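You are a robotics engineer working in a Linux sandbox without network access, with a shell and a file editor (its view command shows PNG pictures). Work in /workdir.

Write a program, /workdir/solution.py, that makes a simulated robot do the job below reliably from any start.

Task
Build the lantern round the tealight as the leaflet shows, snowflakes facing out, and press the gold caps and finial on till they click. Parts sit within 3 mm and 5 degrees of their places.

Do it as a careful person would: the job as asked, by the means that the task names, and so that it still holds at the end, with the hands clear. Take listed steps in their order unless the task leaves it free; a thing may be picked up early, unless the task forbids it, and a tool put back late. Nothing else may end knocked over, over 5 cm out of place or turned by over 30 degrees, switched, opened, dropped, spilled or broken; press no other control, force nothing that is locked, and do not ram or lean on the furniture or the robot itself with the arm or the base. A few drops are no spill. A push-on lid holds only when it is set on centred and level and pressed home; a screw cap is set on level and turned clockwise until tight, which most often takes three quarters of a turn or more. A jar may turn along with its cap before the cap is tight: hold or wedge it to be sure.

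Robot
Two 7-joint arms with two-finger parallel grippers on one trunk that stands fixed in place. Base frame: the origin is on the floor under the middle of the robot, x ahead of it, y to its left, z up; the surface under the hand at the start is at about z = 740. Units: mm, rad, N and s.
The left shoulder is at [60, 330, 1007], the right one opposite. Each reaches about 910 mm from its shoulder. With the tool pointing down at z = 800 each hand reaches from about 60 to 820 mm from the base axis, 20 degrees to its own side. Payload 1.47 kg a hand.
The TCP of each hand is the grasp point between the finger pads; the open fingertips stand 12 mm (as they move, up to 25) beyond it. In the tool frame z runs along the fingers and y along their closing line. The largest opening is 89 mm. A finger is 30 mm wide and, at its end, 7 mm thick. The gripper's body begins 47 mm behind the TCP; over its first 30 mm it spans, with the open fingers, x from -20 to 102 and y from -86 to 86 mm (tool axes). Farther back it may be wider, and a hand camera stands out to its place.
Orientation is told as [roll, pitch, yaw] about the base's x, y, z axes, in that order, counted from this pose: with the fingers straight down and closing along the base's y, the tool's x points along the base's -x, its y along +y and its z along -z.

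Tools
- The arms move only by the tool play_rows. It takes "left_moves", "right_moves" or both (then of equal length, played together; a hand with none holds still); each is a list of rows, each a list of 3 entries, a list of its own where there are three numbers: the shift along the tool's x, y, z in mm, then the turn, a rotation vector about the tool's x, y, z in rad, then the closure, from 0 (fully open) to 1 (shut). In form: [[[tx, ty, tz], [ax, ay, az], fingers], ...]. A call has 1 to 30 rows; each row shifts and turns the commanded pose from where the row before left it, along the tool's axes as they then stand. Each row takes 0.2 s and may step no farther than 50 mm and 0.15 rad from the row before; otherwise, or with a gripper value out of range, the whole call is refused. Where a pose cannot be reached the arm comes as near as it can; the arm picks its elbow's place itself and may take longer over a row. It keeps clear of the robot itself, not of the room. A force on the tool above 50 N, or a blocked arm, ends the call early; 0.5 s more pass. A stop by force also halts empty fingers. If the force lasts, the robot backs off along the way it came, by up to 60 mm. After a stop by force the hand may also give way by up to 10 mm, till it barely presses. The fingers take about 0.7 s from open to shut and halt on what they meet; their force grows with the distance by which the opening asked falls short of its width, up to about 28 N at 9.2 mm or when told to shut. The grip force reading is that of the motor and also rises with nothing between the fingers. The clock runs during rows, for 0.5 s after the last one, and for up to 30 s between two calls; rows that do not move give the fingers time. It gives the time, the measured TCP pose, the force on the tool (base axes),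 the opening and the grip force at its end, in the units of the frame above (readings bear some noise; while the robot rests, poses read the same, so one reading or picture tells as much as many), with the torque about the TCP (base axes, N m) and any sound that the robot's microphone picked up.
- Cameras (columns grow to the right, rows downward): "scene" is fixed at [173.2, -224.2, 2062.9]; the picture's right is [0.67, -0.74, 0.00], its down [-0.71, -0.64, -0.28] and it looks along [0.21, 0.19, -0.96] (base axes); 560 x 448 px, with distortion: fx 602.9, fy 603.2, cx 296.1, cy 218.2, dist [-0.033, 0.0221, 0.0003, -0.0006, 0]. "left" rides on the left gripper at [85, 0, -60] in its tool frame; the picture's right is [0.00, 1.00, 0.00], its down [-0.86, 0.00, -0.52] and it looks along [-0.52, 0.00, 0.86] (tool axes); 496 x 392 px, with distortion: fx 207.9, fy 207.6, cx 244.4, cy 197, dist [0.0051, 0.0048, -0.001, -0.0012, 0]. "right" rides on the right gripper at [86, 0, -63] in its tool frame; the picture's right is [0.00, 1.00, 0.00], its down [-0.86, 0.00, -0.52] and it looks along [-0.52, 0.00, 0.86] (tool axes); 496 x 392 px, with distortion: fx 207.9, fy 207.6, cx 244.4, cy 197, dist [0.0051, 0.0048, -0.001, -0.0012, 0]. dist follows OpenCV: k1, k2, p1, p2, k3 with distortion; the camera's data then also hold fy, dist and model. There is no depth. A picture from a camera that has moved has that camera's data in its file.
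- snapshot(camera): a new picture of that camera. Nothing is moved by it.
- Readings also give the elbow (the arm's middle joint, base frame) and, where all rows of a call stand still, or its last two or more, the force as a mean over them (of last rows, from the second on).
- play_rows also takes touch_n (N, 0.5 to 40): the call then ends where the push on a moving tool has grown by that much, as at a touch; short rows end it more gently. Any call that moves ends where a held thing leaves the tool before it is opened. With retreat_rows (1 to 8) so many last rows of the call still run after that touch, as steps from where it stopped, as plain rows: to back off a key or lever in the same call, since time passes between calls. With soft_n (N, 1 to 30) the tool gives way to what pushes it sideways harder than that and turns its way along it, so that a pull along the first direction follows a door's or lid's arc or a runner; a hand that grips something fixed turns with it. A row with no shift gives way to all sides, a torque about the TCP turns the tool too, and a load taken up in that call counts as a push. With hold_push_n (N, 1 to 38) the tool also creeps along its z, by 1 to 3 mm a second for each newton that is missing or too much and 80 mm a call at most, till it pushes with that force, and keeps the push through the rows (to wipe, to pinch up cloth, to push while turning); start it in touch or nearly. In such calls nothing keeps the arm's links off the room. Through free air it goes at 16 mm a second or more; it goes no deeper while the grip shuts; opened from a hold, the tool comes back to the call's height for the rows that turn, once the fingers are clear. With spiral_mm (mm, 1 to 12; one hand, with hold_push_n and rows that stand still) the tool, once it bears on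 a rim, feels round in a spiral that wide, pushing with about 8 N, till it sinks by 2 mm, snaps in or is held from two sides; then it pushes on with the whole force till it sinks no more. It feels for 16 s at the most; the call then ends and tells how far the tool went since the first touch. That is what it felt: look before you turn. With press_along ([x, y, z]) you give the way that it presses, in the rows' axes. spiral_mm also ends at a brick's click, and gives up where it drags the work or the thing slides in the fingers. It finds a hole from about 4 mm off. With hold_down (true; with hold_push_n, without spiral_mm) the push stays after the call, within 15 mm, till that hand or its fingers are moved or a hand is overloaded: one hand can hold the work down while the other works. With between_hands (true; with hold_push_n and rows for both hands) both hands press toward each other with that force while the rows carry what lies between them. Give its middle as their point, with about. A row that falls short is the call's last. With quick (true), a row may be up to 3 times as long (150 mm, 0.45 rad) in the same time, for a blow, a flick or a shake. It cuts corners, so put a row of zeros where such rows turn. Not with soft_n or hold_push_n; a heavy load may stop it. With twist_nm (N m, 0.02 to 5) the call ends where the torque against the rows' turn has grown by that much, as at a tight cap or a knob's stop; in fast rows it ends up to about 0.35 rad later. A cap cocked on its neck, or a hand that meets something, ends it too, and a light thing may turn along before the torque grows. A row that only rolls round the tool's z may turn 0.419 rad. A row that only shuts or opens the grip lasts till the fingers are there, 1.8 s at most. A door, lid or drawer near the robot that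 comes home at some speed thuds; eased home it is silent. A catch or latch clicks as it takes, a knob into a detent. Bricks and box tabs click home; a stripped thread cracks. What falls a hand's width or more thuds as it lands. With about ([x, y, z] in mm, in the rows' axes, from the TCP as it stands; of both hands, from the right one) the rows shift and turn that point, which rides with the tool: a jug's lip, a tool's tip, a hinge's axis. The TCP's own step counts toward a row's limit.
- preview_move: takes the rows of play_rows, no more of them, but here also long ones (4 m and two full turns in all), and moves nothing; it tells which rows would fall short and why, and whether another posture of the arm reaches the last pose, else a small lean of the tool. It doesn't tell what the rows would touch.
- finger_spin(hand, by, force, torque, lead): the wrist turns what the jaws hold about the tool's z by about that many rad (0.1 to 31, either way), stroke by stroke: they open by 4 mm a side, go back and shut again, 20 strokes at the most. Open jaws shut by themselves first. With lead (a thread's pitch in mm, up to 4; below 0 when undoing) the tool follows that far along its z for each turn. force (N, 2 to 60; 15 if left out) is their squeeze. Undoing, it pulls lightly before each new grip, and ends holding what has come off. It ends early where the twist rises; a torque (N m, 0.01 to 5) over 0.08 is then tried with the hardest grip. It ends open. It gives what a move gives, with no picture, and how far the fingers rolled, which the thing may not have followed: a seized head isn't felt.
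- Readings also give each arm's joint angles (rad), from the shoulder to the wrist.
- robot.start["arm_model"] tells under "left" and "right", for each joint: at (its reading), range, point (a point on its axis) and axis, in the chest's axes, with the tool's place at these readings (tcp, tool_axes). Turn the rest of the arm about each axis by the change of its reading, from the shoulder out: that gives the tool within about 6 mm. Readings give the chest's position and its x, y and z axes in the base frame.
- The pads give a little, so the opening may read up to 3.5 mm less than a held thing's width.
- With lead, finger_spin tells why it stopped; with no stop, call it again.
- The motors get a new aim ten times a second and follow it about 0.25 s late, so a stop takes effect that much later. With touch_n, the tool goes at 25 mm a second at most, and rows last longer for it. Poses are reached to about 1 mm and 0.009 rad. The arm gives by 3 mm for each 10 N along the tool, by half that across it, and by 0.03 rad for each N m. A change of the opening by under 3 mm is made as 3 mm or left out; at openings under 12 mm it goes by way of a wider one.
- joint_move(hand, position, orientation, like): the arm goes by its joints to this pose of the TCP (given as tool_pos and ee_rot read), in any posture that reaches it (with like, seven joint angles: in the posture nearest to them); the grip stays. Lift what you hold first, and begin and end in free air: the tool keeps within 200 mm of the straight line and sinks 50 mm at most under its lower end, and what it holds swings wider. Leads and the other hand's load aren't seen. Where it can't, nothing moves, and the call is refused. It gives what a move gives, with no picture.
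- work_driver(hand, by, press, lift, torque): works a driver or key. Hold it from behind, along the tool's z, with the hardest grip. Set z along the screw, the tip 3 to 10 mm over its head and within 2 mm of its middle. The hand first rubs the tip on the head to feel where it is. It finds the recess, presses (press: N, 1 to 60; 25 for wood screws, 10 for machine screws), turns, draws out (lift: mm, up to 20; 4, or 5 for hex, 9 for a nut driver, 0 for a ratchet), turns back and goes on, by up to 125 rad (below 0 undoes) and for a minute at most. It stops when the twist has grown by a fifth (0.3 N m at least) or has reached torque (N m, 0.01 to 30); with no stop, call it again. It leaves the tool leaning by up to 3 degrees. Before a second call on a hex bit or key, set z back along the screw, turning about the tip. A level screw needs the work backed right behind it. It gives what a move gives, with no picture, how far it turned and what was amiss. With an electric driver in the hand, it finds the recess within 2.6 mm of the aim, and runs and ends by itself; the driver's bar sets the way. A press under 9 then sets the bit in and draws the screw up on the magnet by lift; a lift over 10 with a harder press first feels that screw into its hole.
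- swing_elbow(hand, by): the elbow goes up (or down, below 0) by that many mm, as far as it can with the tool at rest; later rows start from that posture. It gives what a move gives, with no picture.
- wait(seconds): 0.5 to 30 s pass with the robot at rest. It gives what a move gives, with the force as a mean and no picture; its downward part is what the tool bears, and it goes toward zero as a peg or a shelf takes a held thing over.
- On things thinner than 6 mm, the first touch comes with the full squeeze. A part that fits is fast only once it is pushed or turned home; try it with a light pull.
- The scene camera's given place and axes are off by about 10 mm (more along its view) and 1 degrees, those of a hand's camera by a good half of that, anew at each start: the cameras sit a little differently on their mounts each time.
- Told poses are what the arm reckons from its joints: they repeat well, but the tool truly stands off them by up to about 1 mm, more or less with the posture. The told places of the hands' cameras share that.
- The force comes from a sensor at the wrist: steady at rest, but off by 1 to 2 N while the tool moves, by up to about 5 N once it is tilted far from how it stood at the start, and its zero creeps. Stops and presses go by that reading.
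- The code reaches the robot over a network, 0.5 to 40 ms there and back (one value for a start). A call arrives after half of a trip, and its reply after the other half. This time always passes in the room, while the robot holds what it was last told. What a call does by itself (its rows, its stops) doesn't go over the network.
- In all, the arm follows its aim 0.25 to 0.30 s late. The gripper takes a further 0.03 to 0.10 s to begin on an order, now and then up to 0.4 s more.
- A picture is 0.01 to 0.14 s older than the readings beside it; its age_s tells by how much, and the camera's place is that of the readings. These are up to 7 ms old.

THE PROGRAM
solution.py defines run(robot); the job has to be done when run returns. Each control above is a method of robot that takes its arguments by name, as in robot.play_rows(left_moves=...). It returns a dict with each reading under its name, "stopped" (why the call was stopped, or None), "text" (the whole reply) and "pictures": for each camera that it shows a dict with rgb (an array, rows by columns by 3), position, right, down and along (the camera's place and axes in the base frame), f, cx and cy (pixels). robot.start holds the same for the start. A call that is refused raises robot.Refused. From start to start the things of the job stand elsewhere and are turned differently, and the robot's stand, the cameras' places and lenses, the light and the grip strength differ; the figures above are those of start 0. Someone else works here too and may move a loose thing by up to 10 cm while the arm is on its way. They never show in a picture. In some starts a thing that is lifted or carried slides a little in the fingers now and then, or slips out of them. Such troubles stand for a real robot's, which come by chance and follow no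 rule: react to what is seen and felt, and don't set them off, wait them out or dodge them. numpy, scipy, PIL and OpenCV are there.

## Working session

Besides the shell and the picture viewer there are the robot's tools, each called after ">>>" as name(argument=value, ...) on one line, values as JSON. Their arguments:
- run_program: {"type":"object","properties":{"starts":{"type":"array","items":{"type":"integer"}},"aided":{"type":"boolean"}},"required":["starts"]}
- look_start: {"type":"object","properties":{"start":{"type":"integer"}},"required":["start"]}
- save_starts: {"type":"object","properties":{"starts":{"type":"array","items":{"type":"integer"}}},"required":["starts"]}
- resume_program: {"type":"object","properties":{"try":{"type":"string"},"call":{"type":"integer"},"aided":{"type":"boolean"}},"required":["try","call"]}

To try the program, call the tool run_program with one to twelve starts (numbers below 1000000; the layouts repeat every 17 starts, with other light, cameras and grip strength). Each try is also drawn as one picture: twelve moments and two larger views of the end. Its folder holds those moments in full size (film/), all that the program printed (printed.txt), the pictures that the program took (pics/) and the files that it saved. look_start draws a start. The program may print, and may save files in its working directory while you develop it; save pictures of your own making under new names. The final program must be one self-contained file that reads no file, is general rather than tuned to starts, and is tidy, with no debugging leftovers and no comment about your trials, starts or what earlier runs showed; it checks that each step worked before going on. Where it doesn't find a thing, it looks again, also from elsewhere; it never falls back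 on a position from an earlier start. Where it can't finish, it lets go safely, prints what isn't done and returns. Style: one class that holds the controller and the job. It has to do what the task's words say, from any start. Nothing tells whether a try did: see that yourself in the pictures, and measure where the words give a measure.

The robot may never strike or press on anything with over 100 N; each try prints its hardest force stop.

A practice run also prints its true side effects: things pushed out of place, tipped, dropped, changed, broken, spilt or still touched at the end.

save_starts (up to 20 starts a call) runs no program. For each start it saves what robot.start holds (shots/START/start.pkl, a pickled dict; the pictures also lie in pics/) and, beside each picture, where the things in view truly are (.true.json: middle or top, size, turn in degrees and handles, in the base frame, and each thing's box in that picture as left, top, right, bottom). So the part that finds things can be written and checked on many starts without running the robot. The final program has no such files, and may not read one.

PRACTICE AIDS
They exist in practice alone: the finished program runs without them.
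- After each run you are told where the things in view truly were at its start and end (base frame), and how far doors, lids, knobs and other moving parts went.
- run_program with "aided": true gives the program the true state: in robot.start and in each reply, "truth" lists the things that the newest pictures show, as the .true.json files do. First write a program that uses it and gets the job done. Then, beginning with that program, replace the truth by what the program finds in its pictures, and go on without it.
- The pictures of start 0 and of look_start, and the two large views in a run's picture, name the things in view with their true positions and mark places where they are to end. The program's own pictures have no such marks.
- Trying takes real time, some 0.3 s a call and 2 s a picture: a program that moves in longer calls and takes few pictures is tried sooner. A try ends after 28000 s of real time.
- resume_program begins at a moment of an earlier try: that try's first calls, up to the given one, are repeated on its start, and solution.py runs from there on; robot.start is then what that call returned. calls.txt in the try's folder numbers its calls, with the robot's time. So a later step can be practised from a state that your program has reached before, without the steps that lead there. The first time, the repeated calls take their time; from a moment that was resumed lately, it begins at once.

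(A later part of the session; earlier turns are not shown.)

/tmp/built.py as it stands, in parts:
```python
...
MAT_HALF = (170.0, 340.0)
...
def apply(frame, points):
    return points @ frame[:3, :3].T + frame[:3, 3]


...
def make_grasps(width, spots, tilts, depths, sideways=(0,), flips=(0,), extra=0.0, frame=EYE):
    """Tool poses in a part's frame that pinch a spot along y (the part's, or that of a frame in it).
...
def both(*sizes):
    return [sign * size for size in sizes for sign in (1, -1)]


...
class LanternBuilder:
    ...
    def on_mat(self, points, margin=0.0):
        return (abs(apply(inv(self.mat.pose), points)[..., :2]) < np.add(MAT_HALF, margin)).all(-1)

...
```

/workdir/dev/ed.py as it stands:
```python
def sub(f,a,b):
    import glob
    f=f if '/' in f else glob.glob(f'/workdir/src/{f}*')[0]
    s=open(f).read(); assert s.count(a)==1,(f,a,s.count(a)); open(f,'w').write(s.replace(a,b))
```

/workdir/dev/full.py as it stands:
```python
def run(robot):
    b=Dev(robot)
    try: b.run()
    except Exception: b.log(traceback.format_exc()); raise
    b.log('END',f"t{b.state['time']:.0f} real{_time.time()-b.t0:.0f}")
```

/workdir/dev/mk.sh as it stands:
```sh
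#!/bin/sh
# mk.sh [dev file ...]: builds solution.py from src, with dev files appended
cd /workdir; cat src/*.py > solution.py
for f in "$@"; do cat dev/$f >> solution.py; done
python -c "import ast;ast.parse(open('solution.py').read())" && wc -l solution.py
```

```bash
cd /workdir; cat src/00_head.py src/10_geometry.py src/30_arm.py src/60_control.py
```

```text
"""Builds the snowflake lantern round its tealight with two arms.

Lengths are in mm, angles in rad and forces in N. A pose is a 4 x 4 matrix, and
so is a box: its columns are its three half edges and its middle.
"""
from contextlib import suppress
from itertools import product
from types import SimpleNamespace as Record

import cv2
import numpy as np
from numpy.linalg import inv, norm
from scipy.ndimage import gaussian_filter, gaussian_filter1d
from scipy.sparse.csgraph import dijkstra
from scipy.spatial import ConvexHull
from scipy.spatial.transform import Rotation

TABLE_HEIGHT = 740.0
MAT_THICKNESS = 8.0
MAT_HALF = (170.0, 340.0)
LEAFLET_LEAN = 0.52
ELBOW_ROOM = 720.0                          # how far to either side the arms may go
FAR = 690.0                                 # a base beyond this has its far wall barely in reach
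WIDEST = 88.8                               # opening of a gripper
SPARE = 14.0                                # how much wider than a part the fingers come in
BACK = 50.0                                 # how far they come in along a straight line
LIFT = 30.0                                 # how far a part is first lifted straight up
HOVER = 18.0                                # how far over its entry a part is looked at
CELL = 2.5                                  # grid of the colour maps
HIDDEN, OTHER, BLUE, WOOD, GOLD, GREEN, GREY, LIGHT = range(8)
EYE = np.eye(4)
DOWN = np.diag([-1.0, 1.0, -1.0, 1.0])      # the tool at roll, pitch and yaw of zero


class Trouble(Exception):
    """A step did not work out."""


# ---------------------------------------------------------------- geometry

def pose(place=(0, 0, 0), turn=(0, 0, 0)):
    """Poses from places and rotation vectors."""
    place, turn = np.broadcast_arrays(np.asarray(place, float), np.asarray(turn, float))
    result = np.tile(EYE, place.shape[:-1] + (1, 1))
    turns = Rotation.from_rotvec(turn.reshape(-1, 3).copy()).as_matrix()
    result[..., :3, :3] = turns.reshape(place.shape + (3,))
    result[..., :3, 3] = place
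    return result


def up(height):
    return pose(np.multiply.outer(height, (0, 0, 1)))


def yawed(angle):
    return pose(turn=np.multiply.outer(angle, (0, 0, 1)))


def pitched(angle):
    return pose(turn=np.multiply.outer(angle, (0, 1, 0)))


def round_about(count):
    """That many even turns about z."""
    return yawed(np.arange(count) * 2 * np.pi / count)


def turn_of(frame):
    """The rotation vectors of poses."""
    turns = Rotation.from_matrix(frame[..., :3, :3].reshape(-1, 3, 3))
    return turns.as_rotvec().reshape(frame.shape[:-2] + (3,))


def apply(frame, points):
    return points @ frame[:3, :3].T + frame[:3, 3]


def unit(vectors):
    return vectors / np.maximum(norm(vectors, axis=-1, keepdims=True), 1e-9)


def apart(first, second):
    """Distance and angle between poses."""
    step = inv(first) @ second
    return norm(step[..., :3, 3], axis=-1), norm(turn_of(step), axis=-1)


def between(first, second, count):
    """Poses in that many even steps from the first (left out) to the second."""
    step = inv(first) @ second
    shares = np.arange(1, count + 1)[:, None] / count
    return first @ pose(shares * step[:3, 3], shares * turn_of(step))


def box(x, y, z, margin=0.0):
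    """A box from its span along each axis; a lone number is half a span about zero."""
    spans = np.array([(-s, s) if np.isscalar(s) else sorted(s) for s in (x, y, z)], float)
    result = np.diag([*((spans[:, 1] - spans[:, 0]) / 2 + margin), 1.0])
    result[:3, 3] = spans.mean(1)
    return result


def grown(boxes, margin):
    result = np.array(boxes, float)
    result[..., :3, :3] *= 1 + margin / norm(result[..., :3, :3], axis=-2, keepdims=True)
    return result


def beam(start, end, half):
    """Boxes of square section between points."""
    along = (end - start) / 2
    side = unit(np.cross(along, (0.31, 0.93, 0.2)))
    result = np.tile(EYE, along.shape[:-1] + (1, 1))
    columns = half * side, half * unit(np.cross(along, side)), along, start + along
    result[..., :3, :] = np.stack(columns, -1)
    return result


def box_gaps(first, second, enough):
    """Gaps between pairs of boxes along their best separating axes, exact up to what is enough."""
    edges = np.concatenate([first[:, :3, :3], second[:, :3, :3]], 2)
    span = np.concatenate([edges, (first - second)[:, :3, 3:]], 2)

    def widest(axes, pairs):
        lengths = np.sqrt((axes * axes) @ np.ones(3))
        return ((abs(axes @ span[pairs]) @ (-1, -1, -1, -1, -1, -1, 1.0) - 1e-6) / (lengths + 1e-9)).max(1)

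    edges = edges.swapaxes(1, 2)
    gaps = widest(edges, slice(None))
    near = np.flatnonzero(gaps < enough)
    crossed = np.cross(edges[near, :3, None], edges[near, None, 3:]).reshape(-1, 9, 3)
    gaps[near] = np.maximum(gaps[near], widest(crossed, near))
    return gaps


def clearance(moving, fixed, enough=15.0):
    """For each set of moving boxes, its least gap to the fixed ones (or to a set of its own)."""
    result = np.full(len(moving), float(enough))
    fixed = np.broadcast_to(fixed, (len(moving),) + fixed.shape[-3:])
    for at in range(0, len(moving), 200):
        a, b = moving[at:at + 200], fixed[at:at + 200]
        close = True
        for axis in range(3):
            reach_a, reach_b = (abs(boxes[..., axis, :3]).sum(-1) for boxes in (a, b))
            close &= (abs(a[:, :, None, axis, 3] - b[:, None, :, axis, 3])
                      < reach_a[:, :, None] + reach_b[:, None] + enough)
        n, i, j = np.nonzero(close)
        np.minimum.at(result, at + n, box_gaps(a[n, i], b[n, j], enough))
    return result


def lowest(boxes):
    """The height of the lowest corner in each set of boxes."""
    return (boxes[..., 2, 3] - abs(boxes[..., 2, :3]).sum(-1)).min(-1)


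def within(points, boxes):
    """Which points lie in any of the boxes."""
    return np.any([(abs(apply(inv(block), points)) < 1).all(-1) for block in boxes], 0)


def box_planes(boxes):
    """The outward face planes of boxes."""
    rows = inv(boxes)[:, :3]
    planes = np.concatenate([rows, -rows], 1) - (0, 0, 0, 1)
    return planes / norm(planes[..., :3], axis=-1, keepdims=True)


def blocked(points, eye, solids):
    """Which points lie in or behind any convex solid (given by its planes), seen from the eye."""
    near = solids[..., :3] @ points.T + solids[..., 3:] + 0.15
    far = (solids[..., :3] @ eye + solids[..., 3])[..., None] + 0.15
    crossing = near / np.where(abs(near - far) < 1e-9, 1e-9, near - far)
    enter = np.where(near > 0, np.where(far > 0, 2, crossing), 0).max(1)
    leave = np.where((near <= 0) & (far > 0), crossing, 1).min(1)
    return (enter < leave).any(0)


# ---------------------------------------------------------------- arm and gripper

def fingertip(opening):
    """How far the fingertips stand beyond the TCP; they swing on links 55 mm long."""
    return np.sqrt(55.0 ** 2 - (opening / 2 - 8.9) ** 2) - 30.0


def finger_boxes(opening):
    tip, half = fingertip(opening), opening / 2
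    knuckle_y = np.interp(opening, (0, 18, 38, WIDEST), (52, 60, 68, 86))
    knuckle_z = np.interp(opening, (0, 18, 38, WIDEST), (-40, -42, -48, -68))
    boxes = [box(8, knuckle_y, (-80, knuckle_z + 10), 2)]
    for side in (-1, 1):
        pad = side * half, side * (half + 7)
        boxes += [box(15, pad, (tip - 39, tip - 2)),
                  box(13, pad, (tip - 39, tip)),
                  box(11, (side * half, side * (half + 13)), (tip - 40, tip - 10)),
                  box(15, (side * half, side * (half + 19)), (-50, tip - 36)),
                  box(8, (side * half, side * (knuckle_y + half + 19) / 2),
                      (-60, (knuckle_z + tip - 20) / 2))]
    return np.array(boxes)


def hand_boxes(opening):
    """Fingers, body, camera and wrist in the tool frame, the larger pieces with a margin."""
    body = [box((-27, 33), 55, (-80, -47), 3), box((-33, 35), 55, (-120, -80), 3),
            box((-39, 38), 55, (-165, -120), 5), box((-59, -30), 19, (-123, -79), 5),
            box((68, 113), 22, (-103, -55), 7), box((30, 105), 16, (-135, -85), 7),
            box(45, 45, (-295, -165), 8)]
    return np.concatenate([finger_boxes(opening), body])


def make_arm(model, start):
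    """An arm's joints as twists in the base frame."""
    chest = pose(start["chest position"])
    chest[:3, :3] = np.transpose(start["chest axes"])
    points = apply(chest, np.array(model["point"], float))
    axes = unit(np.array(model["axis"], float) @ chest[:3, :3].T)
    twists = np.zeros((7, 4, 4))
    twists[:, :3, :3] = np.cross(axes[:, None], -np.eye(3))
    twists[:, :3, 3] = np.cross(points, axes)
    tool = pose(model["tcp"], Rotation.from_matrix(np.transpose(model["tool_axes"])).as_rotvec())
    low, high = np.transpose(model["range"])
    return Record(at=np.array(model["at"]), points=points, axes=axes, twists=twists,
                  tool=chest @ tool, low=low, high=high)


def forward(arm, joints):
    """Tool poses, and the joints' points and axes, for rows of joint angles."""
    angle = (joints - arm.at)[..., None, None]
    frames = EYE + np.sin(angle) * arm.twists + (1 - np.cos(angle)) * (arm.twists @ arm.twists)
    for i in range(1, 7):
        frames[:, i] = frames[:, i - 1] @ frames[:, i]
    points = (frames[..., :3, :3] @ arm.points[..., None])[..., 0] + frames[..., :3, 3]
    axes = (frames[..., :3, :3] @ arm.axes[..., None])[..., 0]
    return frames[:, 6] @ arm.tool, points, axes


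def postures(arm, tools):
    """Joint angles with the elbow on top for tool poses, and how awkward each posture is."""
    bent = np.array([[0.0, 0.1, 0.0, 1.5, 0.0, 1.3, 0.0]])
    joints = np.repeat(bent, len(tools), 0)
    wrist = tools[:, :3, 3] - 247 * tools[:, :3, 2] - arm.points[0]
    seed = forward(arm, bent)[0][0, :3, 3] - arm.points[0]
    bearing = np.arctan2(wrist[:, 1], wrist[:, 0]) - np.arctan2(seed[1], seed[0])
    joints[:, 0] = np.angle(np.exp(1j * bearing)) * arm.axes[0, 2]
    free, low = [0, 1, 3, 4, 5], np.maximum(arm.low + 0.1, (-9, -9, -9, 0.46, -9, -9, -9))
    missed = np.full(len(tools), np.inf)
    busy = np.flatnonzero(norm(wrist, axis=1) < 740)
    for _ in range(30):
        now, points, axes = forward(arm, joints[busy])
        goal, along = tools[busy], now[:, None, :3, 2]
        error = np.c_[(goal - now)[:, :3, 3], 250 * (goal - now)[:, :3, 2]]
        slope = np.concatenate([np.cross(axes, now[:, None, :3, 3] - points),
                                250 * np.cross(axes, along)], 2)[:, free]
        missed[busy] = norm(error, axis=1)
        normal = slope @ slope.swapaxes(1, 2) + np.eye(5) * (4 + 20 * missed[busy, None, None])
        step = np.linalg.solve(normal, slope @ error[..., None])[..., 0]
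        joints[busy[:, None], free] += np.clip(step, -0.5, 0.5)
        joints = np.clip(joints, low, arm.high - 0.1)
        busy = busy[missed[busy] > 0.02]
    rest = inv(forward(arm, joints)[0]) @ tools
    joints[:, 6] = np.arctan2(rest[:, 1, 0], rest[:, 0, 0]) * (arm.axes[6] @ arm.tool[:3, 2])
    strain = (np.maximum(0, 0.9 - joints[:, 3]) * 5 + np.maximum(0, 0.7 - joints[:, 5]) * 4
              + np.maximum(0, abs(joints[:, 6]) - 2.0) * 2
              + np.maximum(0, abs(joints[:, 4]) - 1.2) + np.maximum(0, joints[:, 3] - 2.6) * 4)
    fine = (missed < 0.3) & (joints[:, 5] > 0.25) & (abs(joints[:, 6]) < arm.high[6] - 0.35)
    return joints, np.where(fine, strain, np.inf)


def arm_boxes(arm, joints, carried):
    """Boxes of the links and of what the wrist carries, for rows of joint angles."""
    tools, points, _ = forward(arm, joints)
    elbow, wrist = points[:, 3], points[:, 5]
    links = [beam(points[:, 1], elbow, 65), beam(elbow, wrist + 45 * unit(wrist - elbow), 58)]
    return np.concatenate([tools[:, None] @ carried, np.stack(links, 1)], 1)


class LanternBuilder:
    """The controller and the job."""

    def __init__(self, robot):
        self.robot = robot
        self.state = robot.start
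        self.hands = [self.make_hand(name) for name in ("left", "right")]
        self.parts = []
        self.base = None
        self.mat = None
        self.clutter = []
        self.last_seen = None
        self.clicks = 0
        self.failed_grasps = []
        self.pairs = {}
        self.chance = np.random.default_rng(0)
        self.holders = np.zeros((0, 4, 4))
        self.furnish([box((250, 1000), 700, (TABLE_HEIGHT, TABLE_HEIGHT + 160))])

    def furnish(self, boxes, height=TABLE_HEIGHT):
        """Sets what the arms keep clear of: the table, the robot's stand, the room's sides and these boxes."""
        stand = [pose(hand.arm.points[0]) @ box(90, 90, (-400, -100)) for hand in self.hands]
        sides = [box(1300, (y, 2 * y), 2000) for y in both(ELBOW_ROOM)]
        self.furniture = np.array([box((150, 1300), 900, (height - 60, height))] + stand + sides + boxes)

    def make_hand(self, name):
        hand = Record(name=name, arm=make_arm(self.state["arm_model"][name], self.state),
                      part=None, hold=None, width=None)
        hand.rest = pose((290, 440 * np.sign(hand.arm.points[0, 1]), 1090)) @ yawed(np.pi) @ DOWN
        hand.parked = arm_boxes(hand.arm, postures(hand.arm, hand.rest[None])[0], hand_boxes(WIDEST))[0]
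        hand.aim = self.tool(hand)
        hand.closure = max(0.0, 1 - self.reading(hand, "grip_width") / WIDEST)
        picture = self.state["pictures"][name]
        camera = pose(picture["position"])
        camera[:3, :3] = Rotation.from_matrix(
            np.transpose([picture[axis] for axis in ("right", "down", "along")])).as_matrix()
        hand.camera = link(inv(camera) @ hand.aim, 8.0, 0.015)
        return hand

    # ------------------------------------------------------------ readings and surroundings

    def reading(self, hand, name):
        return np.array(self.state[f"{hand.name}_{name}"], float)

    def tool(self, hand):
        turn = Rotation.from_euler("xyz", self.reading(hand, "ee_rot")).as_rotvec()
        return pose(self.reading(hand, "tool_pos"), turn) @ DOWN

    def other(self, hand):
        return self.hands[hand is self.hands[0]]

    def carried(self, hand, load=True):
        """Boxes of a hand and of what it holds, in its tool frame."""
        boxes = hand_boxes(float(self.reading(hand, "grip_width")))
        return np.concatenate([boxes, hand.hold @ hand.part.kind.boxes]) if hand.part and load else boxes

    def body(self, hand, load=True):
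        """Boxes of an arm as it stands."""
        joints = self.reading(hand, "joint angles")[None]
        return arm_boxes(hand.arm, joints, self.carried(hand, load))[0]

    def things(self, without=(), furniture=True):
        """Boxes of the furniture and of the parts that no hand holds."""
        left_out = [id(part) for part in (*without, *(hand.part for hand in self.hands))]
        boxes = [part.pose @ part.kind.boxes for part in self.parts if id(part) not in left_out]
        return np.concatenate([self.furniture[:len(self.furniture) * furniture], self.holders] + boxes)

    # ------------------------------------------------------------ moving

    def move(self, hand, path, stride=45.0, **guard):
        """Goes through poses along straight lines; tells whether nothing stopped it.

        Rows are relative, so the hand's aim is kept in step with what the readings tell.
        """
        poses = [hand.aim]
        for goal in path:
            distance, angle = apart(poses[-1], goal)
            poses += list(between(poses[-1], goal, int(max(distance / stride, angle / 0.145)) + 1))
        steps = inv(poses[:-1]) @ poses[1:]
        rows = [[step[:3, 3].tolist(), turn_of(step).tolist(), hand.closure] for step in steps]
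        for at in range(0, len(rows), 30):
            self.state = self.robot.play_rows(**{f"{hand.name}_moves": rows[at:at + 30]}, **guard)
            self.clicks += "snap" in str(self.state.get("heard"))
            if self.state["stopped"]:
                hand.aim = self.tool(hand)
                if "as was asked" in self.state["stopped"]:
                    line = np.concatenate([between(a, b, 12) for a, b in zip(poses, poses[1:])])
                    hand.aim = line[apart(hand.aim, line)[0].argmin()]
                self.check_grip(hand)
                return False
        hand.aim, miss = path[-1], inv(path[-1]) @ self.tool(hand)
        if norm(miss[:3, 3]) < 6 and norm(self.reading(hand, "wrist_force")) < 6:
            trust = min(0.9, 0.45 + norm(steps[:, :3, 3], axis=1).sum() / 200)
            hand.aim = hand.aim @ pose(trust * miss[:3, 3], trust * turn_of(miss))
        self.check_grip(hand)
        return True

    def check_grip(self, hand):
        """Raises Trouble if a part has left the fingers."""
        part = hand.part
        if part and self.reading(hand, "grip_width") < max(0.5 * hand.width, 0.7):
            self.lose(part)
            if self.set_fingers(hand, 0) > 0.7:
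                self.last_seen = self.let_go(hand)
            raise Trouble(f"the {part.kind.name} slipped out of the fingers")

    def set_fingers(self, hand, opening):
        hand.closure = float(np.clip(1 - opening / WIDEST, 0, 1))
        self.move(hand, [hand.aim] * 2)
        return float(self.reading(hand, "grip_width"))

    def settle(self, hand, goal, point=np.zeros(3), within=0.45):
        """Aims at a pose again till a point of the tool reads where that pose has it."""
        for _ in range(4):
            error = apply(goal, point) - apply(self.tool(hand), point)
            if norm(error * (1, 1, 0.4)) < within:
                break
            self.move(hand, [goal])

    def leg(self, hand, first, second, carried, fixed):
        """Tool poses along a straight line in joint space, if that keeps clear of things."""
        count = int(abs(second - first) @ (700, 600, 500, 600, 300, 350, 130) / 14) + 2
        joints = np.linspace(first, second, count)
        boxes = arm_boxes(hand.arm, joints, carried)
        gaps = clearance(boxes, fixed)
        tools = forward(hand.arm, joints)[0]
        distance, angle = apart(tools[:-1], tools[1:])
        way = np.r_[0, np.cumsum(np.maximum(distance, angle * 300))]
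        needed = np.minimum(gaps[0] + 0.1 * way, gaps[-1] + 0.1 * (way[-1] - way)) - 1.0
        if (gaps < np.minimum(needed, 12)).any():
            return None
        marks = np.linspace(0, way[-1], int(way[-1] / 41) + 2)[1:]
        shares = np.interp(marks, way, np.linspace(0, 1, count))[:, None]
        return list(forward(hand.arm, first + shares * (second - first))[0])

    def way_out(self, hand, tool, carried, fixed):
        """Tool poses along a straight line from a narrow place toward free air."""
        steps, ways = np.arange(0, 150, 10), []
        for line in (up(steps) @ tool, tool @ up(-steps)):
            gaps = clearance(line[:, None] @ carried, fixed, 13)
            passable = np.isfinite(postures(hand.arm, line)[1]) & (gaps > min(gaps[0] - 1, 3))
            last = np.where(np.cumprod(passable), gaps.round(), -np.inf).argmax()
            ways.append((-gaps[last].round(), last, list(line[:last + 1])))
        return min(ways, key=lambda way: way[:2])[2]

    def route(self, hand, goal):
        """Tool poses from here to the goal, with as much room as can be had for a part to slide in the fingers."""
        carried = self.carried(hand)
        for sag in (12, 6) if hand.part else ():
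            with suppress(Trouble):
                lower = inv(goal) @ up(-sag) @ goal @ hand.hold @ hand.part.kind.boxes
                return self.find_way(hand, goal, np.concatenate([carried, lower]))
        return self.find_way(hand, goal, carried)

    def find_way(self, hand, goal, carried):
        """Tool poses from here to the goal, by way of higher and nearer ones where needed."""
        fixed = np.concatenate([self.things(), grown(self.body(self.other(hand)), 10)])
        shoulder = hand.arm.points[0]
        leaving, arriving = (self.way_out(hand, end, carried, fixed) for end in (hand.aim, goal))
        stops = [leaving[-1], arriving[-1]]
        for end in stops[:2]:
            inward = unit((shoulder - end[:3, 3]) * (1, 1, 0))
            stops += [pose(inward * nearer + (0, 0, higher)) @ end for higher, nearer in
                      ((35, 0), (70, 0), (130, 0), (40, 25), (90, 40), (170, 70), (230, 140))]
            stops += [end @ up(-70), up(60) @ end @ up(-90)]
        stops += [pose((380, y * np.sign(shoulder[1]), 1100)) @ yawed(yaw) @ DOWN
                  for y in (100, 350) for yaw in (np.pi - 1.5, np.pi, np.pi + 1.5)]
        joints, strain = postures(hand.arm, np.array(stops))
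        now = self.reading(hand, "joint angles")
        if not np.isfinite(strain[1]):
            raise Trouble(f"a pose is out of the {hand.name} arm's reach")
        if apart(forward(hand.arm, joints[:1])[0][0], stops[0])[0] > 1:
            joints[0] = now
        joints[0, 6] += 2 * np.pi * np.round((now[6] - joints[0, 6]) / (2 * np.pi))
        gaps = clearance(arm_boxes(hand.arm, joints, carried), fixed)
        usable = (np.arange(len(stops)) < 2) | (np.isfinite(strain) & (gaps > 8))
        joints = joints[usable]
        lengths = norm((joints[:, None] - joints) * (6, 6, 4, 5, 3, 3, 2), axis=2) + 0.6
        if hand.part:
            lengths += 8 * ~self.on_mat(np.array(stops)[usable, :3, 3], -20)
        legs = {}
        while True:
            before = dijkstra(lengths, indices=0, return_predecessors=True)[1]
            if before[1] < 0:
                raise Trouble(f"no clear way for the {hand.name} arm")
            path, at = [], 1
            while at:
                pair = before[at], at
                if pair not in legs:
                    legs[pair] = self.leg(hand, joints[pair[0]], joints[at], carried, fixed)
                if legs[pair] is None:
                    lengths[pair] = np.inf
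                    break
                path, at = legs[pair] + legs[pair][-1:] + path, pair[0]
            else:
                return leaving[1:] + path[:-1] + arriving[::-1]

    def travel(self, hand, goal):
        """Goes to a pose through free air."""
        for _ in range(3):
            self.raise_elbow(hand)
            try:
                path = self.route(hand, goal)
            except Trouble:
                if not self.park(self.other(hand)):
                    raise
                path = self.route(hand, goal)
            if not self.move(hand, path + [goal]):
                raise Trouble(f"the {hand.name} arm was stopped: {self.state['stopped']}")
            distance, angle = apart(self.tool(hand), goal)
            if distance < 6 and angle < 0.04:
                return
            hand.aim = self.tool(hand)
        raise Trouble(f"the {hand.name} arm does not get to its pose")

    def raise_elbow(self, hand):
        """Brings the elbow back on top, as the planned postures have it."""
        joints = postures(hand.arm, hand.aim[None])[0]
        sunk = forward(hand.arm, joints)[1][0, 3, 2] - self.reading(hand, "elbow")[2]
        if sunk > 12 and clearance(self.body(hand)[None], self.things())[0] > 10:
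            self.state = self.robot.swing_elbow(hand=hand.name, by=float(sunk) + 20)

    def park(self, hand):
        """Takes an empty hand out of the way, after the other if that hems it in; tells whether it had to move."""
        if hand.part or apart(hand.aim, hand.rest)[0] < 10:
            return False
        try:
            path = self.route(hand, hand.rest)
        except Trouble:
            other = self.other(hand)
            self.move(other, self.route(other, other.rest))
            path = self.route(hand, hand.rest)
        self.move(hand, path)
        return True

    def make_room(self, hand, tools):
        """Parks the other hand if it is near where this one is going to work."""
        tools = np.concatenate([tools, tools @ up(-BACK)])
        boxes = arm_boxes(hand.arm, postures(hand.arm, tools)[0], self.carried(hand))
        if clearance(boxes, self.body(self.other(hand)), 40).min() < 35:
            self.park(self.other(hand))
```

```bash
cd /workdir/dev; cat t.py; sed -i 's/^    if s\[-1\]!=.T.: print(\(.*\))$/    if s[-1]!="T": print(\1); pickle.dump((b,p,seat,P0),open(f"stuck\/{name}_{seed}_{i}.pkl","wb")) if 0 else 0/' mc.py; (python mc.py post 80 1 > /tmp/mc_post.txt 2>&1 &); python mc.py panel 70 2 > /tmp/mc_panel.txt 2>&1; sleep 20; cat /tmp/mc_post.txt /tmp/mc_panel.txt
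```

```text
from plan import *
def stage(b,upto):
    for kind,seats in STEPS:
        if kind is upto: break
        for p,s in zip(b.loose(kind),seats): p.seat=s; p.pose=b.base.pose@s
if __name__=='__main__':
  for k in (0,6):
    b,r=world(k); stage(b,CAP); b.log=lambda *a,**k:0
    for h in b.hands: b.park(h)
    caps=b.loose(CAP); print([ (p.pose[:3,3],p.pose[:3,2]) for p in caps])
    seats=STEPS[4][1]
    part=caps[0]
    tilt=np.degrees(np.arccos(-CAP.tools[:,2,2]))
    for s in seats:
        t=time.time(); c=b.onward(part,s,False)
        print((b.base.pose@s)[:3,3],[sorted(set(np.round(tilt[np.isfinite(x)]).astype(int).tolist())) for x in c],time.time()-t)
 stuck 12 3 ooX [-73. 151.   9.] [-0.1  1.   0. ]
 stuck 1 3 X [-34. 238.   9.] [-0.2 -1.   0. ]
 stuck 6 3 poX [-51. 142.   9.] [ 0.1 -1.   0. ]
 stuck 6 3 oooX [-57. 118.   9.] [ 0.6 -0.8  0. ]
 stuck 4 3 ooX [ 41. 113.   9.] [ 0.7 -0.7  0. ]
 stuck 7 3 oooX [  9. 137.   9.] [-0.6 -0.8  0. ]
 stuck 7 3 oooX [52. 94.  9.] [1. 0. 0.]
 stuck 3 3 oooX [ 28. 110.   9.] [-0.9 -0.4  0. ]
 stuck 15 3 oooX [-16. 106.   9.] [ 1.  -0.1  0. ]
 stuck 3 3 oooX [-19.  87.   9.] [1.  0.2 0. ]
 stuck 16 3 ooX [106. -54.   9.] [-0.8 -0.6  0. ]
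 stuck 14 3 oooX [-49. 155.   9.] [-0.3  1.   0. ]
 stuck 3 3 X [-33. 106.   9.] [-1.  -0.1  0. ]
 stuck 16 3 oooX [-121.  255.    9.] [-1.   0.2  0. ]
post {'T': 51, 'ooX': 3, 'X': 2, 'poX': 1, 'ooT': 2, 'oT': 3, 'oooX': 8, 'oooT': 4, 'pT': 3, 'poT': 1, 'opoT': 2} 167s
 stuck 13 3 X [118. 203.   1.] [-0.6  0.8  0. ]
 stuck 15 3 ooX [113.  66.   1.] [-0.5  0.9  0. ]
 stuck 4 3 X [-115.    9.    1.] [ 0.1 -1.   0. ]
 stuck 0 3 X [132.  86.   1.] [-1.  -0.2  0. ]
 stuck 4 3 oX [104.  82.   1.] [ 0.7 -0.7  0. ]
 stuck 6 3 oooX [113.  69.   1.] [-0.5  0.9  0. ]
 stuck 12 3 ooX [115. 111.   1.] [0.5 0.8 0. ]
 stuck 2 3 oX [103.  78.   1.] [-0.6  0.8  0. ]
 stuck 15 3 ooX [118. 112.   1.] [-0.5 -0.9  0. ]
 stuck 6 3 oooX [113.  56.   1.] [1.  0.1 0. ]
panel {'T': 47, 'X': 3, 'oooT': 2, 'ooX': 3, 'oT': 1, 'oX': 2, 'oooX': 2} 263s
```

```bash
cd /workdir; cat src/70_seeing.py src/75_finding.py
```

```text
    # ------------------------------------------------------------ seeing

    def look(self, hand):
        """Takes a picture with a hand's camera."""
        picture = self.robot.snapshot(camera=hand.name)["pictures"][hand.name]
        tool, opening = self.tool(hand), float(self.reading(hand, "grip_width"))
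        near = np.concatenate([grown(finger_boxes(opening), 1.5), [box((-27, 35), 55, (-120, -46))]])
        return Record(
            image=(picture["rgb"] / np.float32(255)) ** np.float32(2.2), hand=hand, opening=opening,
            focal=np.array([picture["f"], picture.get("fy", picture["f"])]),
            centre=np.array([picture["cx"], picture["cy"]]), distortion=picture.get("dist", [0] * 5),
            bodies=np.concatenate([tool @ near, self.body(self.other(hand), load=False)]),
            loads=[(each.part, self.tool(each) @ each.hold @ each.part.kind.boxes) for each in self.hands if each.part],
            tool=tool, colours=None)

    def sight(self, view, shape, chain, without=()):
        """A shape to be fitted in a view, with all that may hide it."""
        loads = [boxes for part, boxes in view.loads if id(part) not in map(id, without)]
        covers = np.concatenate([view.bodies, self.things(without, furniture=False)] + loads)
        return Record(view=view, shape=shape, chain=chain, covers=chained(world_chain(view)) @ covers)

    def viewpoints(self, hand, target, distances, pitches=(-0.3, 0.0, 0.25, 0.5)):
        """Tool poses from which a hand's camera faces a point, with their joints and costs."""
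        turns = np.array([yawed(yaw) @ pose(turn=(roll, 0, 0)) @ pitched(pitch) @ DOWN
                          for yaw in np.arange(16) * np.pi / 8
                          for pitch in pitches for roll in (0, -0.35, 0.35)])
        aims = apply(inv(hand.camera.pose), np.outer(distances, (0, -0.2, 0.98)))
        tools = (pose(target) @ turns[:, None] @ pose(-aims)).reshape(-1, 4, 4)
        joints, strain = postures(hand.arm, tools)
        tools, joints, strain = (values[strain < 4] for values in (tools, joints, strain))
        gaps = clearance(arm_boxes(hand.arm, joints, self.carried(hand)), self.things(), 30)
        return tools[gaps > 25], joints[gaps > 25], strain[gaps > 25]

    def survey(self, hand, shift=0):
        """Pictures of a hand's half of the table from high up."""
        side, views = np.sign(hand.arm.points[0, 1]), []
        self.park(self.other(hand))
        for x, y, turn in ((440, 90, -1), (600, 250, -1), (600, 150, 1), (450, 370, 1)):
            goal = pose((x - shift, (y + shift) * side, 1085)) @ yawed(-turn * side * np.pi / 2) @ DOWN
            with suppress(Trouble):
                self.travel(hand, goal)
                views.append(self.look(hand))
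        return views

    def circle(self, hand, target, distances, count):
        """Pictures of a point with the hand turned as differently as its arm allows."""
        tools, joints, strain = self.viewpoints(hand, target, distances)
        if len(tools) < count:
            return []
        eyes = (tools @ inv(hand.camera.pose))[:, :3, 3]
        lines = beam(eyes, target + 28 * unit(eyes - target), 4)
        hidden = clearance(lines[:, None], self.things(furniture=False), 1) < 0
        cost = 0.15 * strain + norm(tools[:, :3, 3] - target, axis=1) / 400 + 0.7 * hidden
        chosen = [cost.argmin()]
        while len(chosen) < count:
            novelty = np.min([apart(tools[i], tools)[1] for i in chosen], 0)
            chosen.append((cost - np.minimum(novelty, 1.3)).argmin())
        chosen.sort(key=lambda i: -joints[i, 6] * np.sign(self.reading(hand, "joint angles")[6]))
        self.make_room(hand, tools[chosen])
        views = []
        for i in chosen:
            with suppress(Trouble):
                self.travel(hand, tools[i])
                views.append(self.look(hand))
        return views

    def refine(self, part, views, shift, turn, reaches=(6, 4, 3, 2, 2)):
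        """Fits a part that no hand holds to the views; returns the sights."""
        middle = pose(apply(part.pose, part.kind.middle))
        chain = [link(middle, shift, turn), link(inv(middle) @ part.pose)]
        sights = [self.sight(view, part.kind.shape, world_chain(view, 0.5 * (len(views) > 1)) + chain, [part])
                  for view in views]
        fit(sights, reaches)
        part.pose = chained(chain)
        return sights

    # ------------------------------------------------------------ finding things

    def on_mat(self, points, margin=0.0):
        return (abs(apply(inv(self.mat.pose), points)[..., :2]) < np.add(MAT_HALF, margin)).all(-1)

    def ground(self, point):
        """The height of the mat or the table under a point."""
        return self.mat.pose[2, 3] + MAT_THICKNESS * self.on_mat(point)

    def nearest(self, views, point, count):
        """Those views that show a point from nearest by."""
        seen = [(apply(chained(world_chain(view)), point), view) for view in views]
        seen = [(norm(at), view) for at, view in seen if at[2] > 20 and in_picture(view, project(view, at), 20)]
        return [view for _, view in sorted(seen, key=lambda pair: pair[0])[:count]]

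    def find_leaflet(self, views):
        """The box of the leaflet: in the leaning plane behind the mat where its colours agree best."""
        across, behind = np.arange(-450, 451, 5.0), np.arange(0, 150, 4.0)
        page = np.stack(np.meshgrid([0.0], across, np.arange(20, 300, 6.0), indexing="ij"), -1)[0]
        foot, lean = self.mat.pose @ pose((MAT_HALF[0], 0, 0)), pitched(LEAFLET_LEAN)
        colour = np.array([(votes(views, apply(foot @ pose((gap, 0, 0)) @ lean, page))[[GREEN, WOOD]] ** 3).sum((0, 2))
                           for gap in behind])
        planes = list(product(behind, np.arange(-0.25, 0.25, 0.01)))
        rows = np.array([np.round((gap - slope * across) / 4) for gap, slope in planes], int)
        agreed = colour[rows.clip(0, len(behind) - 1), np.arange(len(across))]
        best = agreed.sum(1).argmax()
        middle = np.average(across, weights=agreed[best] ** 2 + 1e-6)
        gap, slope = planes[best]
        return foot @ pose((gap, 0, 0)) @ yawed(slope) @ lean @ box((-3, 150), (middle - 245, middle + 265), (0, 340))

    def map_room(self, views, height):
        """Finds the mat, the leaflet behind it and the cloth beside it; returns the colour maps."""
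        maps = ColourMaps(views, (600, 0), (400, 640))
        patches = maps.patches(maps[height + MAT_THICKNESS][BLUE] > 0.5)
        if not patches or (abs(patches[0][2] - MAT_HALF) > 40).any():
            raise Trouble("the mat is not to be seen")
        self.mat = Record(kind=MAT, pose=up(height) @ patches[0][1])
        leaflet = self.find_leaflet(views)
        beside = ~self.on_mat(maps.grid, 25) & ~within(maps.grid + (0, 0, height + 20), grown(leaflet, 25)[None])
        cloths = [up(height) @ place @ box(*half, (0, 60), 10)
                  for area, place, half in maps.patches(beside & (maps[height + 20][GREEN] > 0.5)) if area > 2500]
        self.clutter = [leaflet] + cloths
        self.furnish(self.clutter, height)
        return maps

    def candidates(self, kind, rests, maps, count, beyond=0):
        """Where on the mat, or that far beyond it, the colours hint at a part; the best first."""
        found, on_mat, table = [], self.on_mat(maps.grid), self.mat.pose[2, 3]
        around = self.on_mat(maps.grid, beyond) & ~within(maps.grid + (0, 0, table + 2), self.furniture)
        for height, allowed in ((MAT_THICKNESS, on_mat), (0, around & ~on_mat)):
            if allowed.any():
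                found += maps.peaks(kind, yawed(turn_of(self.mat.pose)[2]) @ rests, table + height,
                                    count, 22, allowed)
        return sorted(found, key=lambda peak: -peak[1])[:count]

    def free(self, part):
        """Whether a part would be clear of all others."""
        others = [other.pose @ other.kind.boxes for other in self.parts if other is not part]
        gap = clearance((part.pose @ part.kind.boxes)[None], np.concatenate(others))[0]
        return gap > (8 if part.kind is PANEL else -5)

    def resting(self, part):
        """Whether a part would stay as it is: against another thing, or with its middle over its foot."""
        points, middle = apply(part.pose, part.kind.shape.points), apply(part.pose, part.kind.middle)
        foot = np.float32(points[points[:, 2] < self.ground(points) + 4, :2])
        if len(foot) and cv2.pointPolygonTest(cv2.convexHull(foot), middle[:2].tolist(), True) > -5:
            return True
        props = [*self.things(furniture=False), *(self.clutter if len(foot) else ())]
        return clearance((part.pose @ part.kind.boxes)[None], np.array(props))[0] < 5

    def best_fit(self, kind, starts, views):
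        """A part fitted to the views from each of these poses: the best one, and its support."""
        parts = [Record(kind=kind, pose=start, seat=None) for start in starts]
        shares = [support(self.refine(part, views, (4, 4, 0.4), (0.002, 0.002, 0.1), (4, 3, 2, 2, 2)))
                  for part in parts]
        level = parts[np.argmax(shares)]
        tilted = Record(**vars(level))
        share = support(self.refine(tilted, views, 3, 0.08, (6, 4, 3, 2, 2))) if kind in (FRAME, ROOF) else 0
        return (tilted, share) if share > max(max(shares) + 0.08, 0.7) else (level, max(shares))

    def look_closer(self, point, distances, count=3):
        """Pictures from round a point, by whichever hand gets there."""
        views = []
        for farther, hand in product((0, 50, 110), sorted(self.hands, key=lambda hand: norm(hand.arm.points[0] - point))):
            if len(views) < count:
                views += self.circle(hand, point, np.add(distances, farther), count)
        return views

    def find(self, kind, maps, count, beyond):
        """Looks for that many parts of a kind, and adds those that it finds to the known ones."""
        found = []
        for starts, score in self.candidates(kind, kind.rests, maps, 2 * count + 1, beyond):
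            views = self.nearest(maps.views, apply(starts[0], kind.middle), 10)
            if views and self.free(Record(kind=kind, pose=starts[0])):
                part, share = self.best_fit(kind, starts, views)
                found.append(Record(part=part, share=share, score=score + share, starts=starts))
        for guess in sorted(found, key=lambda guess: -guess.score):
            part, share = guess.part, guess.share
            if not count or guess.score < 0.8 or not self.free(part):
                continue
            if share < 0.6:
                part, share = self.best_fit(kind, [part.pose, *guess.starts], self.look_over(part, (210, 250)))
            self.parts += [part] * int(share > 0.55)
            self.log("found", kind.name, part.pose[:3, 3], float(guess.score), guess.share, share)
            count -= int(share > 0.55)

    def greenness(self, panel, views):
        """How much greener a panel looks from its y side than from the other."""
        points, total = apply(panel.pose, PANEL.face), 0
        others = box_planes(self.things([panel], furniture=False))
        for view in views:
            eye = inv(chained(world_chain(view)))[:3, 3]
            shares = votes([view], points[None])[:, 0] @ ~blocked(points, eye, others) / len(points)
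            facing = unit(eye - points.mean(0)) @ panel.pose[:3, 1]
            total += (shares[GREEN] - shares[GREY] - shares[LIGHT]) * np.sign(facing) * (abs(facing) > 0.15)
        return total

    def face_snowflakes(self, panel, views):
        """Turns a panel's pose so that its y points to the green side with the snowflakes."""
        green = self.greenness(panel, views)
        if abs(green) < 0.6:
            green += self.greenness(panel, self.look_closer(apply(panel.pose, PANEL.middle), (210, 250), 4))
        self.log("green", float(green))
        if green < 0:
            panel.pose = panel.pose @ yawed(np.pi)

    def identify(self, guesses, views, shift, turn, tint=2.0):
        """Of guesses of a kind and a pose, the one that fits the views best: its score and the part.

        Its colours count so many times as much as its edges.
        """
        def trial(kind, start, reaches):
            part = Record(kind=kind, pose=start, seat=None)
            sights = self.refine(part, views, shift, turn, reaches)
            score = support(sights) + (tint and tint * min(overlap(sights, kind.colours), support(sights) + 0.4))
            sunk = self.ground(apply(part.pose, kind.middle)) - apply(part.pose, kind.shape.points)[:, 2].min()
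            return score / (1 + 0.775 * tint) - max(0, sunk - 2) / 40, part, sights

        if not views:
            return 0, None
        trials = sorted((trial(kind, start, (6, 4, 3)) for kind, start in guesses), key=lambda t: -t[0])
        trials = sorted((trial(part.kind, part.pose, (3, 2, 2)) for _, part, _ in trials[:8]), key=lambda t: -t[0])
        self.log("identify", apply(trials[0][1].pose, trials[0][1].kind.middle), *[f"{p.kind.name[:3]}{np.degrees(np.arccos(p.pose[2,2].clip(-1,1))):.0f}/{np.degrees(np.arctan2(p.pose[1,2],p.pose[0,2])):.0f}:{s:.2f}" for s, p, _ in trials], sights=trials[0][2])
        return trials[0][:2]

    def shake_fit(self, part, views, tint):
        """Fits a part freely from poses that look like its own or lie near it: the best score and the part."""
        kind = part.kind
        for jolt in (0, 3, 2, 0):
            turns = [EYE] * 20 if jolt else kind.lookalikes
            steps = self.chance.normal(size=(2, len(turns), 3)) * jolt
            turns = [EYE, *(pose(steps[0], steps[1] / kind.radius) @ turns)]
            starts = part.pose @ pose(kind.middle) @ turns @ pose(-kind.middle)
            score, part = self.identify([(kind, start) for start in starts], views, 3, 0.15, tint)
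        return score, part

    def look_over(self, part, distances, count=3):
        """Close pictures of what may be a part, taken so as to keep clear of it."""
        self.parts.append(part)
        views = self.look_closer(apply(part.pose, part.kind.middle), distances, count)
        self.parts.pop()
        return views

    def identify_gold(self, place, views):
        """Which gold part rests near a place, and how: its score and the part."""
        maps = ColourMaps(views, place[:2], (22, 22))
        patches = maps.patches(maps[place[2] + 8][GOLD] > 0.7)
        spot = pose((*(patches[0][1][:2, 3] if patches else place[:2]), place[2]), turn_of(self.mat.pose))
        guesses = [(kind, spot @ rest) for kind in (CAP, FINIAL) for rest in kind.rests]
        score, part = self.identify(guesses, views, (3, 3, 0.4), (0.02, 0.02, 0.25))
        if 0.5 < score < 0.8:
            better, other = self.shake_fit(part, views, 2)
            if better > max(score + 0.06, 0.75):
                return better, other
        return score, part

    def find_gold(self, maps):
        """Looks closely at the gold spots on the mat and round it till no cap or finial is missing."""
        views = []
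        for starts, _ in self.candidates(CAP, EYE[None], maps, self.missing(CAP) + self.missing(FINIAL) + 3, 130):
            spot = Record(kind=CAP, pose=starts[0])
            if self.missing(CAP) + self.missing(FINIAL) > 0 and self.free(spot):
                place = spot.pose[:3, 3]
                close = [view for view in self.nearest(views, place, 3) if norm(view.tool[:3, 3] - place) < 120]
                if len(close) < 3:
                    close = self.look_over(spot, (160, 190))
                    views += close
                score, part = self.identify_gold(place, close)
                if score > 0.62 and self.free(part):
                    self.parts.append(part)

    def best_stray(self, kind, views, middle, half):
        """The likeliest poses of a fallen part in a rectangle, each as a score and a part; the best first."""
        maps = ColourMaps(self.unexplained(views, kind), middle, half, doubt=1.5)
        found = [self.identify([(kind, start) for start in starts],
                               self.nearest(maps.views, apply(starts[0], kind.middle), 6), 4, 0.15, 1)
                 for starts in maps.strays(kind, self.ground, grown(self.things(), 1), self.chance)]
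        return sorted((guess for guess in found if guess[0] > 0.4), key=lambda guess: -guess[0])

    def find_fallen(self, kind, views, area):
        """Looks for a part that has fallen, and may lie anyhow and on top of other things."""
        for _, part in self.best_stray(kind, views, *area)[:3]:
            middle = apply(part.pose, kind.middle)
            close = self.look_over(part, np.add((150, 190), 1.2 * kind.radius), 4) + self.nearest(views, middle, 2)
            guesses = [part] + [other for _, other in self.best_stray(kind, close, middle[:2], [kind.radius + 15] * 2)]
            close = self.unexplained(close, kind)
            score, part = self.identify([(kind, guess.pose) for guess in guesses], close, 3, 0.15, 1)
            score, part = self.shake_fit(part, close, 1)
            if score > 0.62 and self.resting(part):
                part.pose = max(part.pose @ kind.symmetry, key=lambda alike: alike[2, 2].round(3))
                if kind is TEALIGHT:
                    part.pose = max(part.pose @ either_way_up(16, 1), key=lambda way: flame(close, way) + way[2, 2] / 3)
                self.parts.append(part)
                return

    def calibrate(self):
        """Finds the base, and from it how each camera truly sits on its hand; returns the views."""
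        left, right = self.hands
        views = self.survey(right) + self.survey(left)
        for hand in self.hands:
            hand.white = table_colour([view for view in views if view.hand is hand])
        found = self.candidates(BASE, BASE.rests, self.map_room(views, TABLE_HEIGHT), 1)
        if not found:
            raise Trouble("the base is not to be seen")
        self.base = Record(kind=BASE, pose=found[0][0][0], seat=EYE)
        self.parts = [self.base]
        self.furniture = np.concatenate([self.furniture, [self.mat.pose @ box(*MAT_HALF, (0, 108))]])
        close = [view for hand in (left, right)
                 for view in self.circle(hand, self.base.pose[:3, 3] + (0, 0, 16), (215, 250, 290), 7)]
        sights = self.refine(self.base, close, (15, 15, 3), (0.001, 0.001, 0.1), (16, 12, 8, 6, 4, 3, 2, 2))
        self.log("base", self.base.pose[:3, 3], len(close), support(sights))
        if len(close) < 10 or support(sights) < 0.6:
            raise Trouble("the base is not seen well enough")
        for hand in self.hands:
            hand.camera = link(hand.camera.pose)
        for view in views:
            view.colours = None
        return views + close

    def take_stock(self, views):
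        """Finds the room and the parts, and notes the stands that the posts and panels leave behind."""
        maps = self.map_room(views, self.base.pose[2, 3] - MAT_THICKNESS)
        self.refine(self.mat, views, (4, 4, 0.2), (0.0005, 0.0005, 0.02), (4, 3, 2, 2))
        self.furniture = np.concatenate([self.furniture, self.mat.pose @ MAT.boxes])
        maps = ColourMaps(views, *self.area())
        for kind, count, beyond in ((FRAME, 1, 130), (ROOF, 1, 130), (TEALIGHT, 1, 130), (POST, 4, 0), (PANEL, 4, 0)):
            self.find(kind, maps, count, beyond)
        self.holders = np.concatenate([self.holders] + [part.pose @ part.kind.stand for part in self.parts
                                                        if part.kind in (POST, PANEL, FRAME)])
        for panel in self.loose(PANEL):
            self.face_snowflakes(panel, views)
        self.find_gold(maps)
        for kind, _ in STEPS:
            self.search(kind)

    def loose(self, kind):
        return [part for part in self.parts if part.kind is kind and part.seat is None]

    def missing(self, kind):
        """How many parts of a kind are not known to be anywhere."""
        return max(0, len(SEATS[kind.name]) - sum(part.kind is kind for part in self.parts))

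    def lose(self, part):
        """Forgets where a part is, but for where to start looking."""
        for hand in self.hands:
            if hand.part is part:
                part.pose, hand.part = self.tool(hand) @ hand.hold, None
        self.parts = [other for other in self.parts if other is not part]
        self.last_seen = apply(part.pose, part.kind.middle)

    def unexplained(self, views, kind):
        """The views without the colours of the room, and of known things that look like this kind."""
        alike = [grown(part.pose @ part.kind.boxes, 1.5) for part in self.parts
                 if set(kind.colours) & set(part.kind.colours)]
        alike = np.concatenate(alike + [grown(self.holders, 2)] * (kind is FRAME) + [self.holders[:0]])
        result = []
        for view in views:
            colours, beyond = colours_of(view).copy(), ~silhouette(view, grown(self.mat.pose @ MAT.boxes, -2))
            broad = cv2.morphologyEx(np.uint8(beyond & (colours != LIGHT)), cv2.MORPH_OPEN, np.ones((25, 25))) > 0
            room = silhouette(view, np.array(self.clutter)) | np.isin(colours, (LIGHT, WOOD)) | broad & (colours == GREY)
            colours[(beyond & room | silhouette(view, alike)) & np.isin(colours, kind.colours)] = HIDDEN
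            result.append(Record(**{**vars(view), "colours": colours}))
        return result

    def at_seat(self, kind, seat, views, enough):
        """The part that the views show on a seat, or None."""
        goal, tint = self.base.pose @ seat, 2 * (kind in (CAP, FINIAL, TEALIGHT))
        (score, part), *raised = [self.identify([(kind, up(height) @ goal)], views, (0.5, 0.5, 1), 0.008, tint)
                                  for height in (0.5, 5, 10)]
        self.log("at seat", kind.name, float(score), part and (part.pose - goal)[:3, 3], [round(float(o), 2) for o, _ in raised])
        if score > max(enough, *(other - 0.1 for other, _ in raised)) and -5.5 < (part.pose - goal)[2, 3] < 3.4:
            return part
        return None

    def area(self, spot=None):
        """Middle and half sizes of the part of the table that lies round the mat, or round a spot."""
        low, high = self.mat.pose[:2, 3] - MAT_HALF - (50, 130), self.mat.pose[:2, 3] + MAT_HALF + 130
        if spot is not None:
            low, high = (np.clip(spot[:2].clip(low, high) + reach, low, high) for reach in (-150, 150))
        return (low + high) / 2, (high - low) / 2

    def search_views(self, kind, views, area):
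        """Looks for missing parts of a kind in pictures: on their seats, at rest as they come, then fallen."""
        for seat in SEATS[kind.name]:
            part = self.missing(kind) > 0 and not self.filled(kind, seat) and self.at_seat(kind, seat, views, 0.62)
            if part:
                if kind not in (CAP, FINIAL):
                    part.seat, part.pose = seat, self.base.pose @ seat
                self.parts.append(part)
        known = len(self.parts)
        if kind in (CAP, FINIAL):
            self.find_gold(ColourMaps(self.unexplained(views, kind), *area))
        elif self.missing(kind) > 0:
            plain = self.unexplained(views, kind) if kind in (POST, PANEL) else views
            self.find(kind, ColourMaps(plain, *area), self.missing(kind), 130 * (plain is views))
        if self.missing(kind) > 0:
            self.find_fallen(kind, views, area)
        for panel in self.parts[known:] * (kind is PANEL):
            self.face_snowflakes(panel, views)

    def search(self, kind):
        """Looks for missing parts of a kind: round where one was last, then all over the table."""
        spot, self.last_seen = self.last_seen, None
        if spot is not None:
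            spot[2] = (spot[2] + 2 * self.ground(spot)) / 3
            self.search_views(kind, self.look_closer(spot, (270, 320), 4), self.area(spot))
        for shift in (0,) if self.loose(kind) else (0, 40):
            if self.missing(kind):
                if shift and kind in (CAP, FINIAL):
                    self.parts = [part for part in self.parts if part.seat is not None or GOLD not in part.kind.colours]
                self.search_views(kind, [view for hand in self.hands for view in self.survey(hand, shift)], self.area())
```

```bash
cd /workdir/dev; git -C .. status >/dev/null 2>&1; mkdir -p ../bak/f; cp ../src/* ../bak/f/; sed -i 's/; pickle.dump.*$//' mc.py; cat ed.py; cat > e.py <<'EOF'
from ed import sub
sub('40', '''        + make_grasps(18, [(0, 0, z) for z in (12, 30, 55, 88)], both(45, 70, 90), [6], extra=2))''',
'''        + make_grasps(18, [(0, 0, z) for z in (12, 30, 55, 88)], both(45, 70, 90), [6], extra=2)
        + make_grasps(18, [(0, 0, z) for z in (12, 50, 88)], (75, 62), [4.5], [8], extra=2)
        + make_grasps(18, [(0, 0, z) for z in (12, 50, 88)], (-75, -62, -48, -32), [4.5], [-8], extra=2))''')
sub('80', '''            safe = self.on_mat(middle + np.outer(steps, way), -30) | (way[0] > -0.1 and not self.on_mat(middle))
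''', '''            inset = (MAT_HALF - abs(apply(inv(self.mat.pose), middle + np.outer(steps, way))[:, :2])).min(1)
            safe = (inset > min(30, inset[0] - 5)) | (way[0] > -0.1 and inset[0] < 0)
''')
EOF
python e.py; sh mk.sh devlib.py full.py;  (python mc.py post 80 1 > /tmp/mc_post.txt 2>&1 &); python mc.py panel 70 2 > /tmp/mc_panel.txt 2>&1; sleep 5; cat /tmp/mc_post.txt /tmp/mc_panel.txt
```

```text
def sub(f,a,b):
    import glob
    f=f if '/' in f else glob.glob(f'/workdir/src/{f}*')[0]
    s=open(f).read(); assert s.count(a)==1,(f,a,s.count(a)); open(f,'w').write(s.replace(a,b))
2216 solution.py
 stuck 12 3 ooX [-73. 151.   9.] [-0.1  1.   0. ]
 stuck 1 3 X [-34. 238.   9.] [-0.2 -1.   0. ]
 stuck 6 3 poX [-51. 142.   9.] [ 0.1 -1.   0. ]
 stuck 4 3 ooX [ 41. 113.   9.] [ 0.7 -0.7  0. ]
 stuck 7 3 oooX [  9. 137.   9.] [-0.6 -0.8  0. ]
 stuck 7 3 oooX [52. 94.  9.] [1. 0. 0.]
 stuck 3 3 oooX [ 28. 110.   9.] [-0.9 -0.4  0. ]
 stuck 3 3 oooX [-19.  87.   9.] [1.  0.2 0. ]
 stuck 16 3 ooX [106. -54.   9.] [-0.8 -0.6  0. ]
 stuck 14 3 oooX [-49. 155.   9.] [-0.3  1.   0. ]
post {'T': 56, 'ooX': 3, 'X': 1, 'poX': 1, 'oT': 5, 'oooT': 5, 'ooT': 2, 'oooX': 5, 'pT': 2} 155s
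 stuck 13 3 X [118. 203.   1.] [-0.6  0.8  0. ]
 stuck 15 3 ooX [113.  66.   1.] [-0.5  0.9  0. ]
 stuck 4 3 X [-115.    9.    1.] [ 0.1 -1.   0. ]
 stuck 0 3 X [132.  86.   1.] [-1.  -0.2  0. ]
 stuck 4 3 oX [104.  82.   1.] [ 0.7 -0.7  0. ]
 stuck 6 3 oooX [113.  69.   1.] [-0.5  0.9  0. ]
 stuck 12 3 ooX [115. 111.   1.] [0.5 0.8 0. ]
 stuck 2 3 oX [103.  78.   1.] [-0.6  0.8  0. ]
 stuck 15 3 ooX [118. 112.   1.] [-0.5 -0.9  0. ]
 stuck 6 3 oooX [113.  56.   1.] [1.  0.1 0. ]
panel {'T': 47, 'X': 3, 'oooT': 2, 'ooX': 3, 'oT': 1, 'oX': 2, 'oooX': 2} 231s
```

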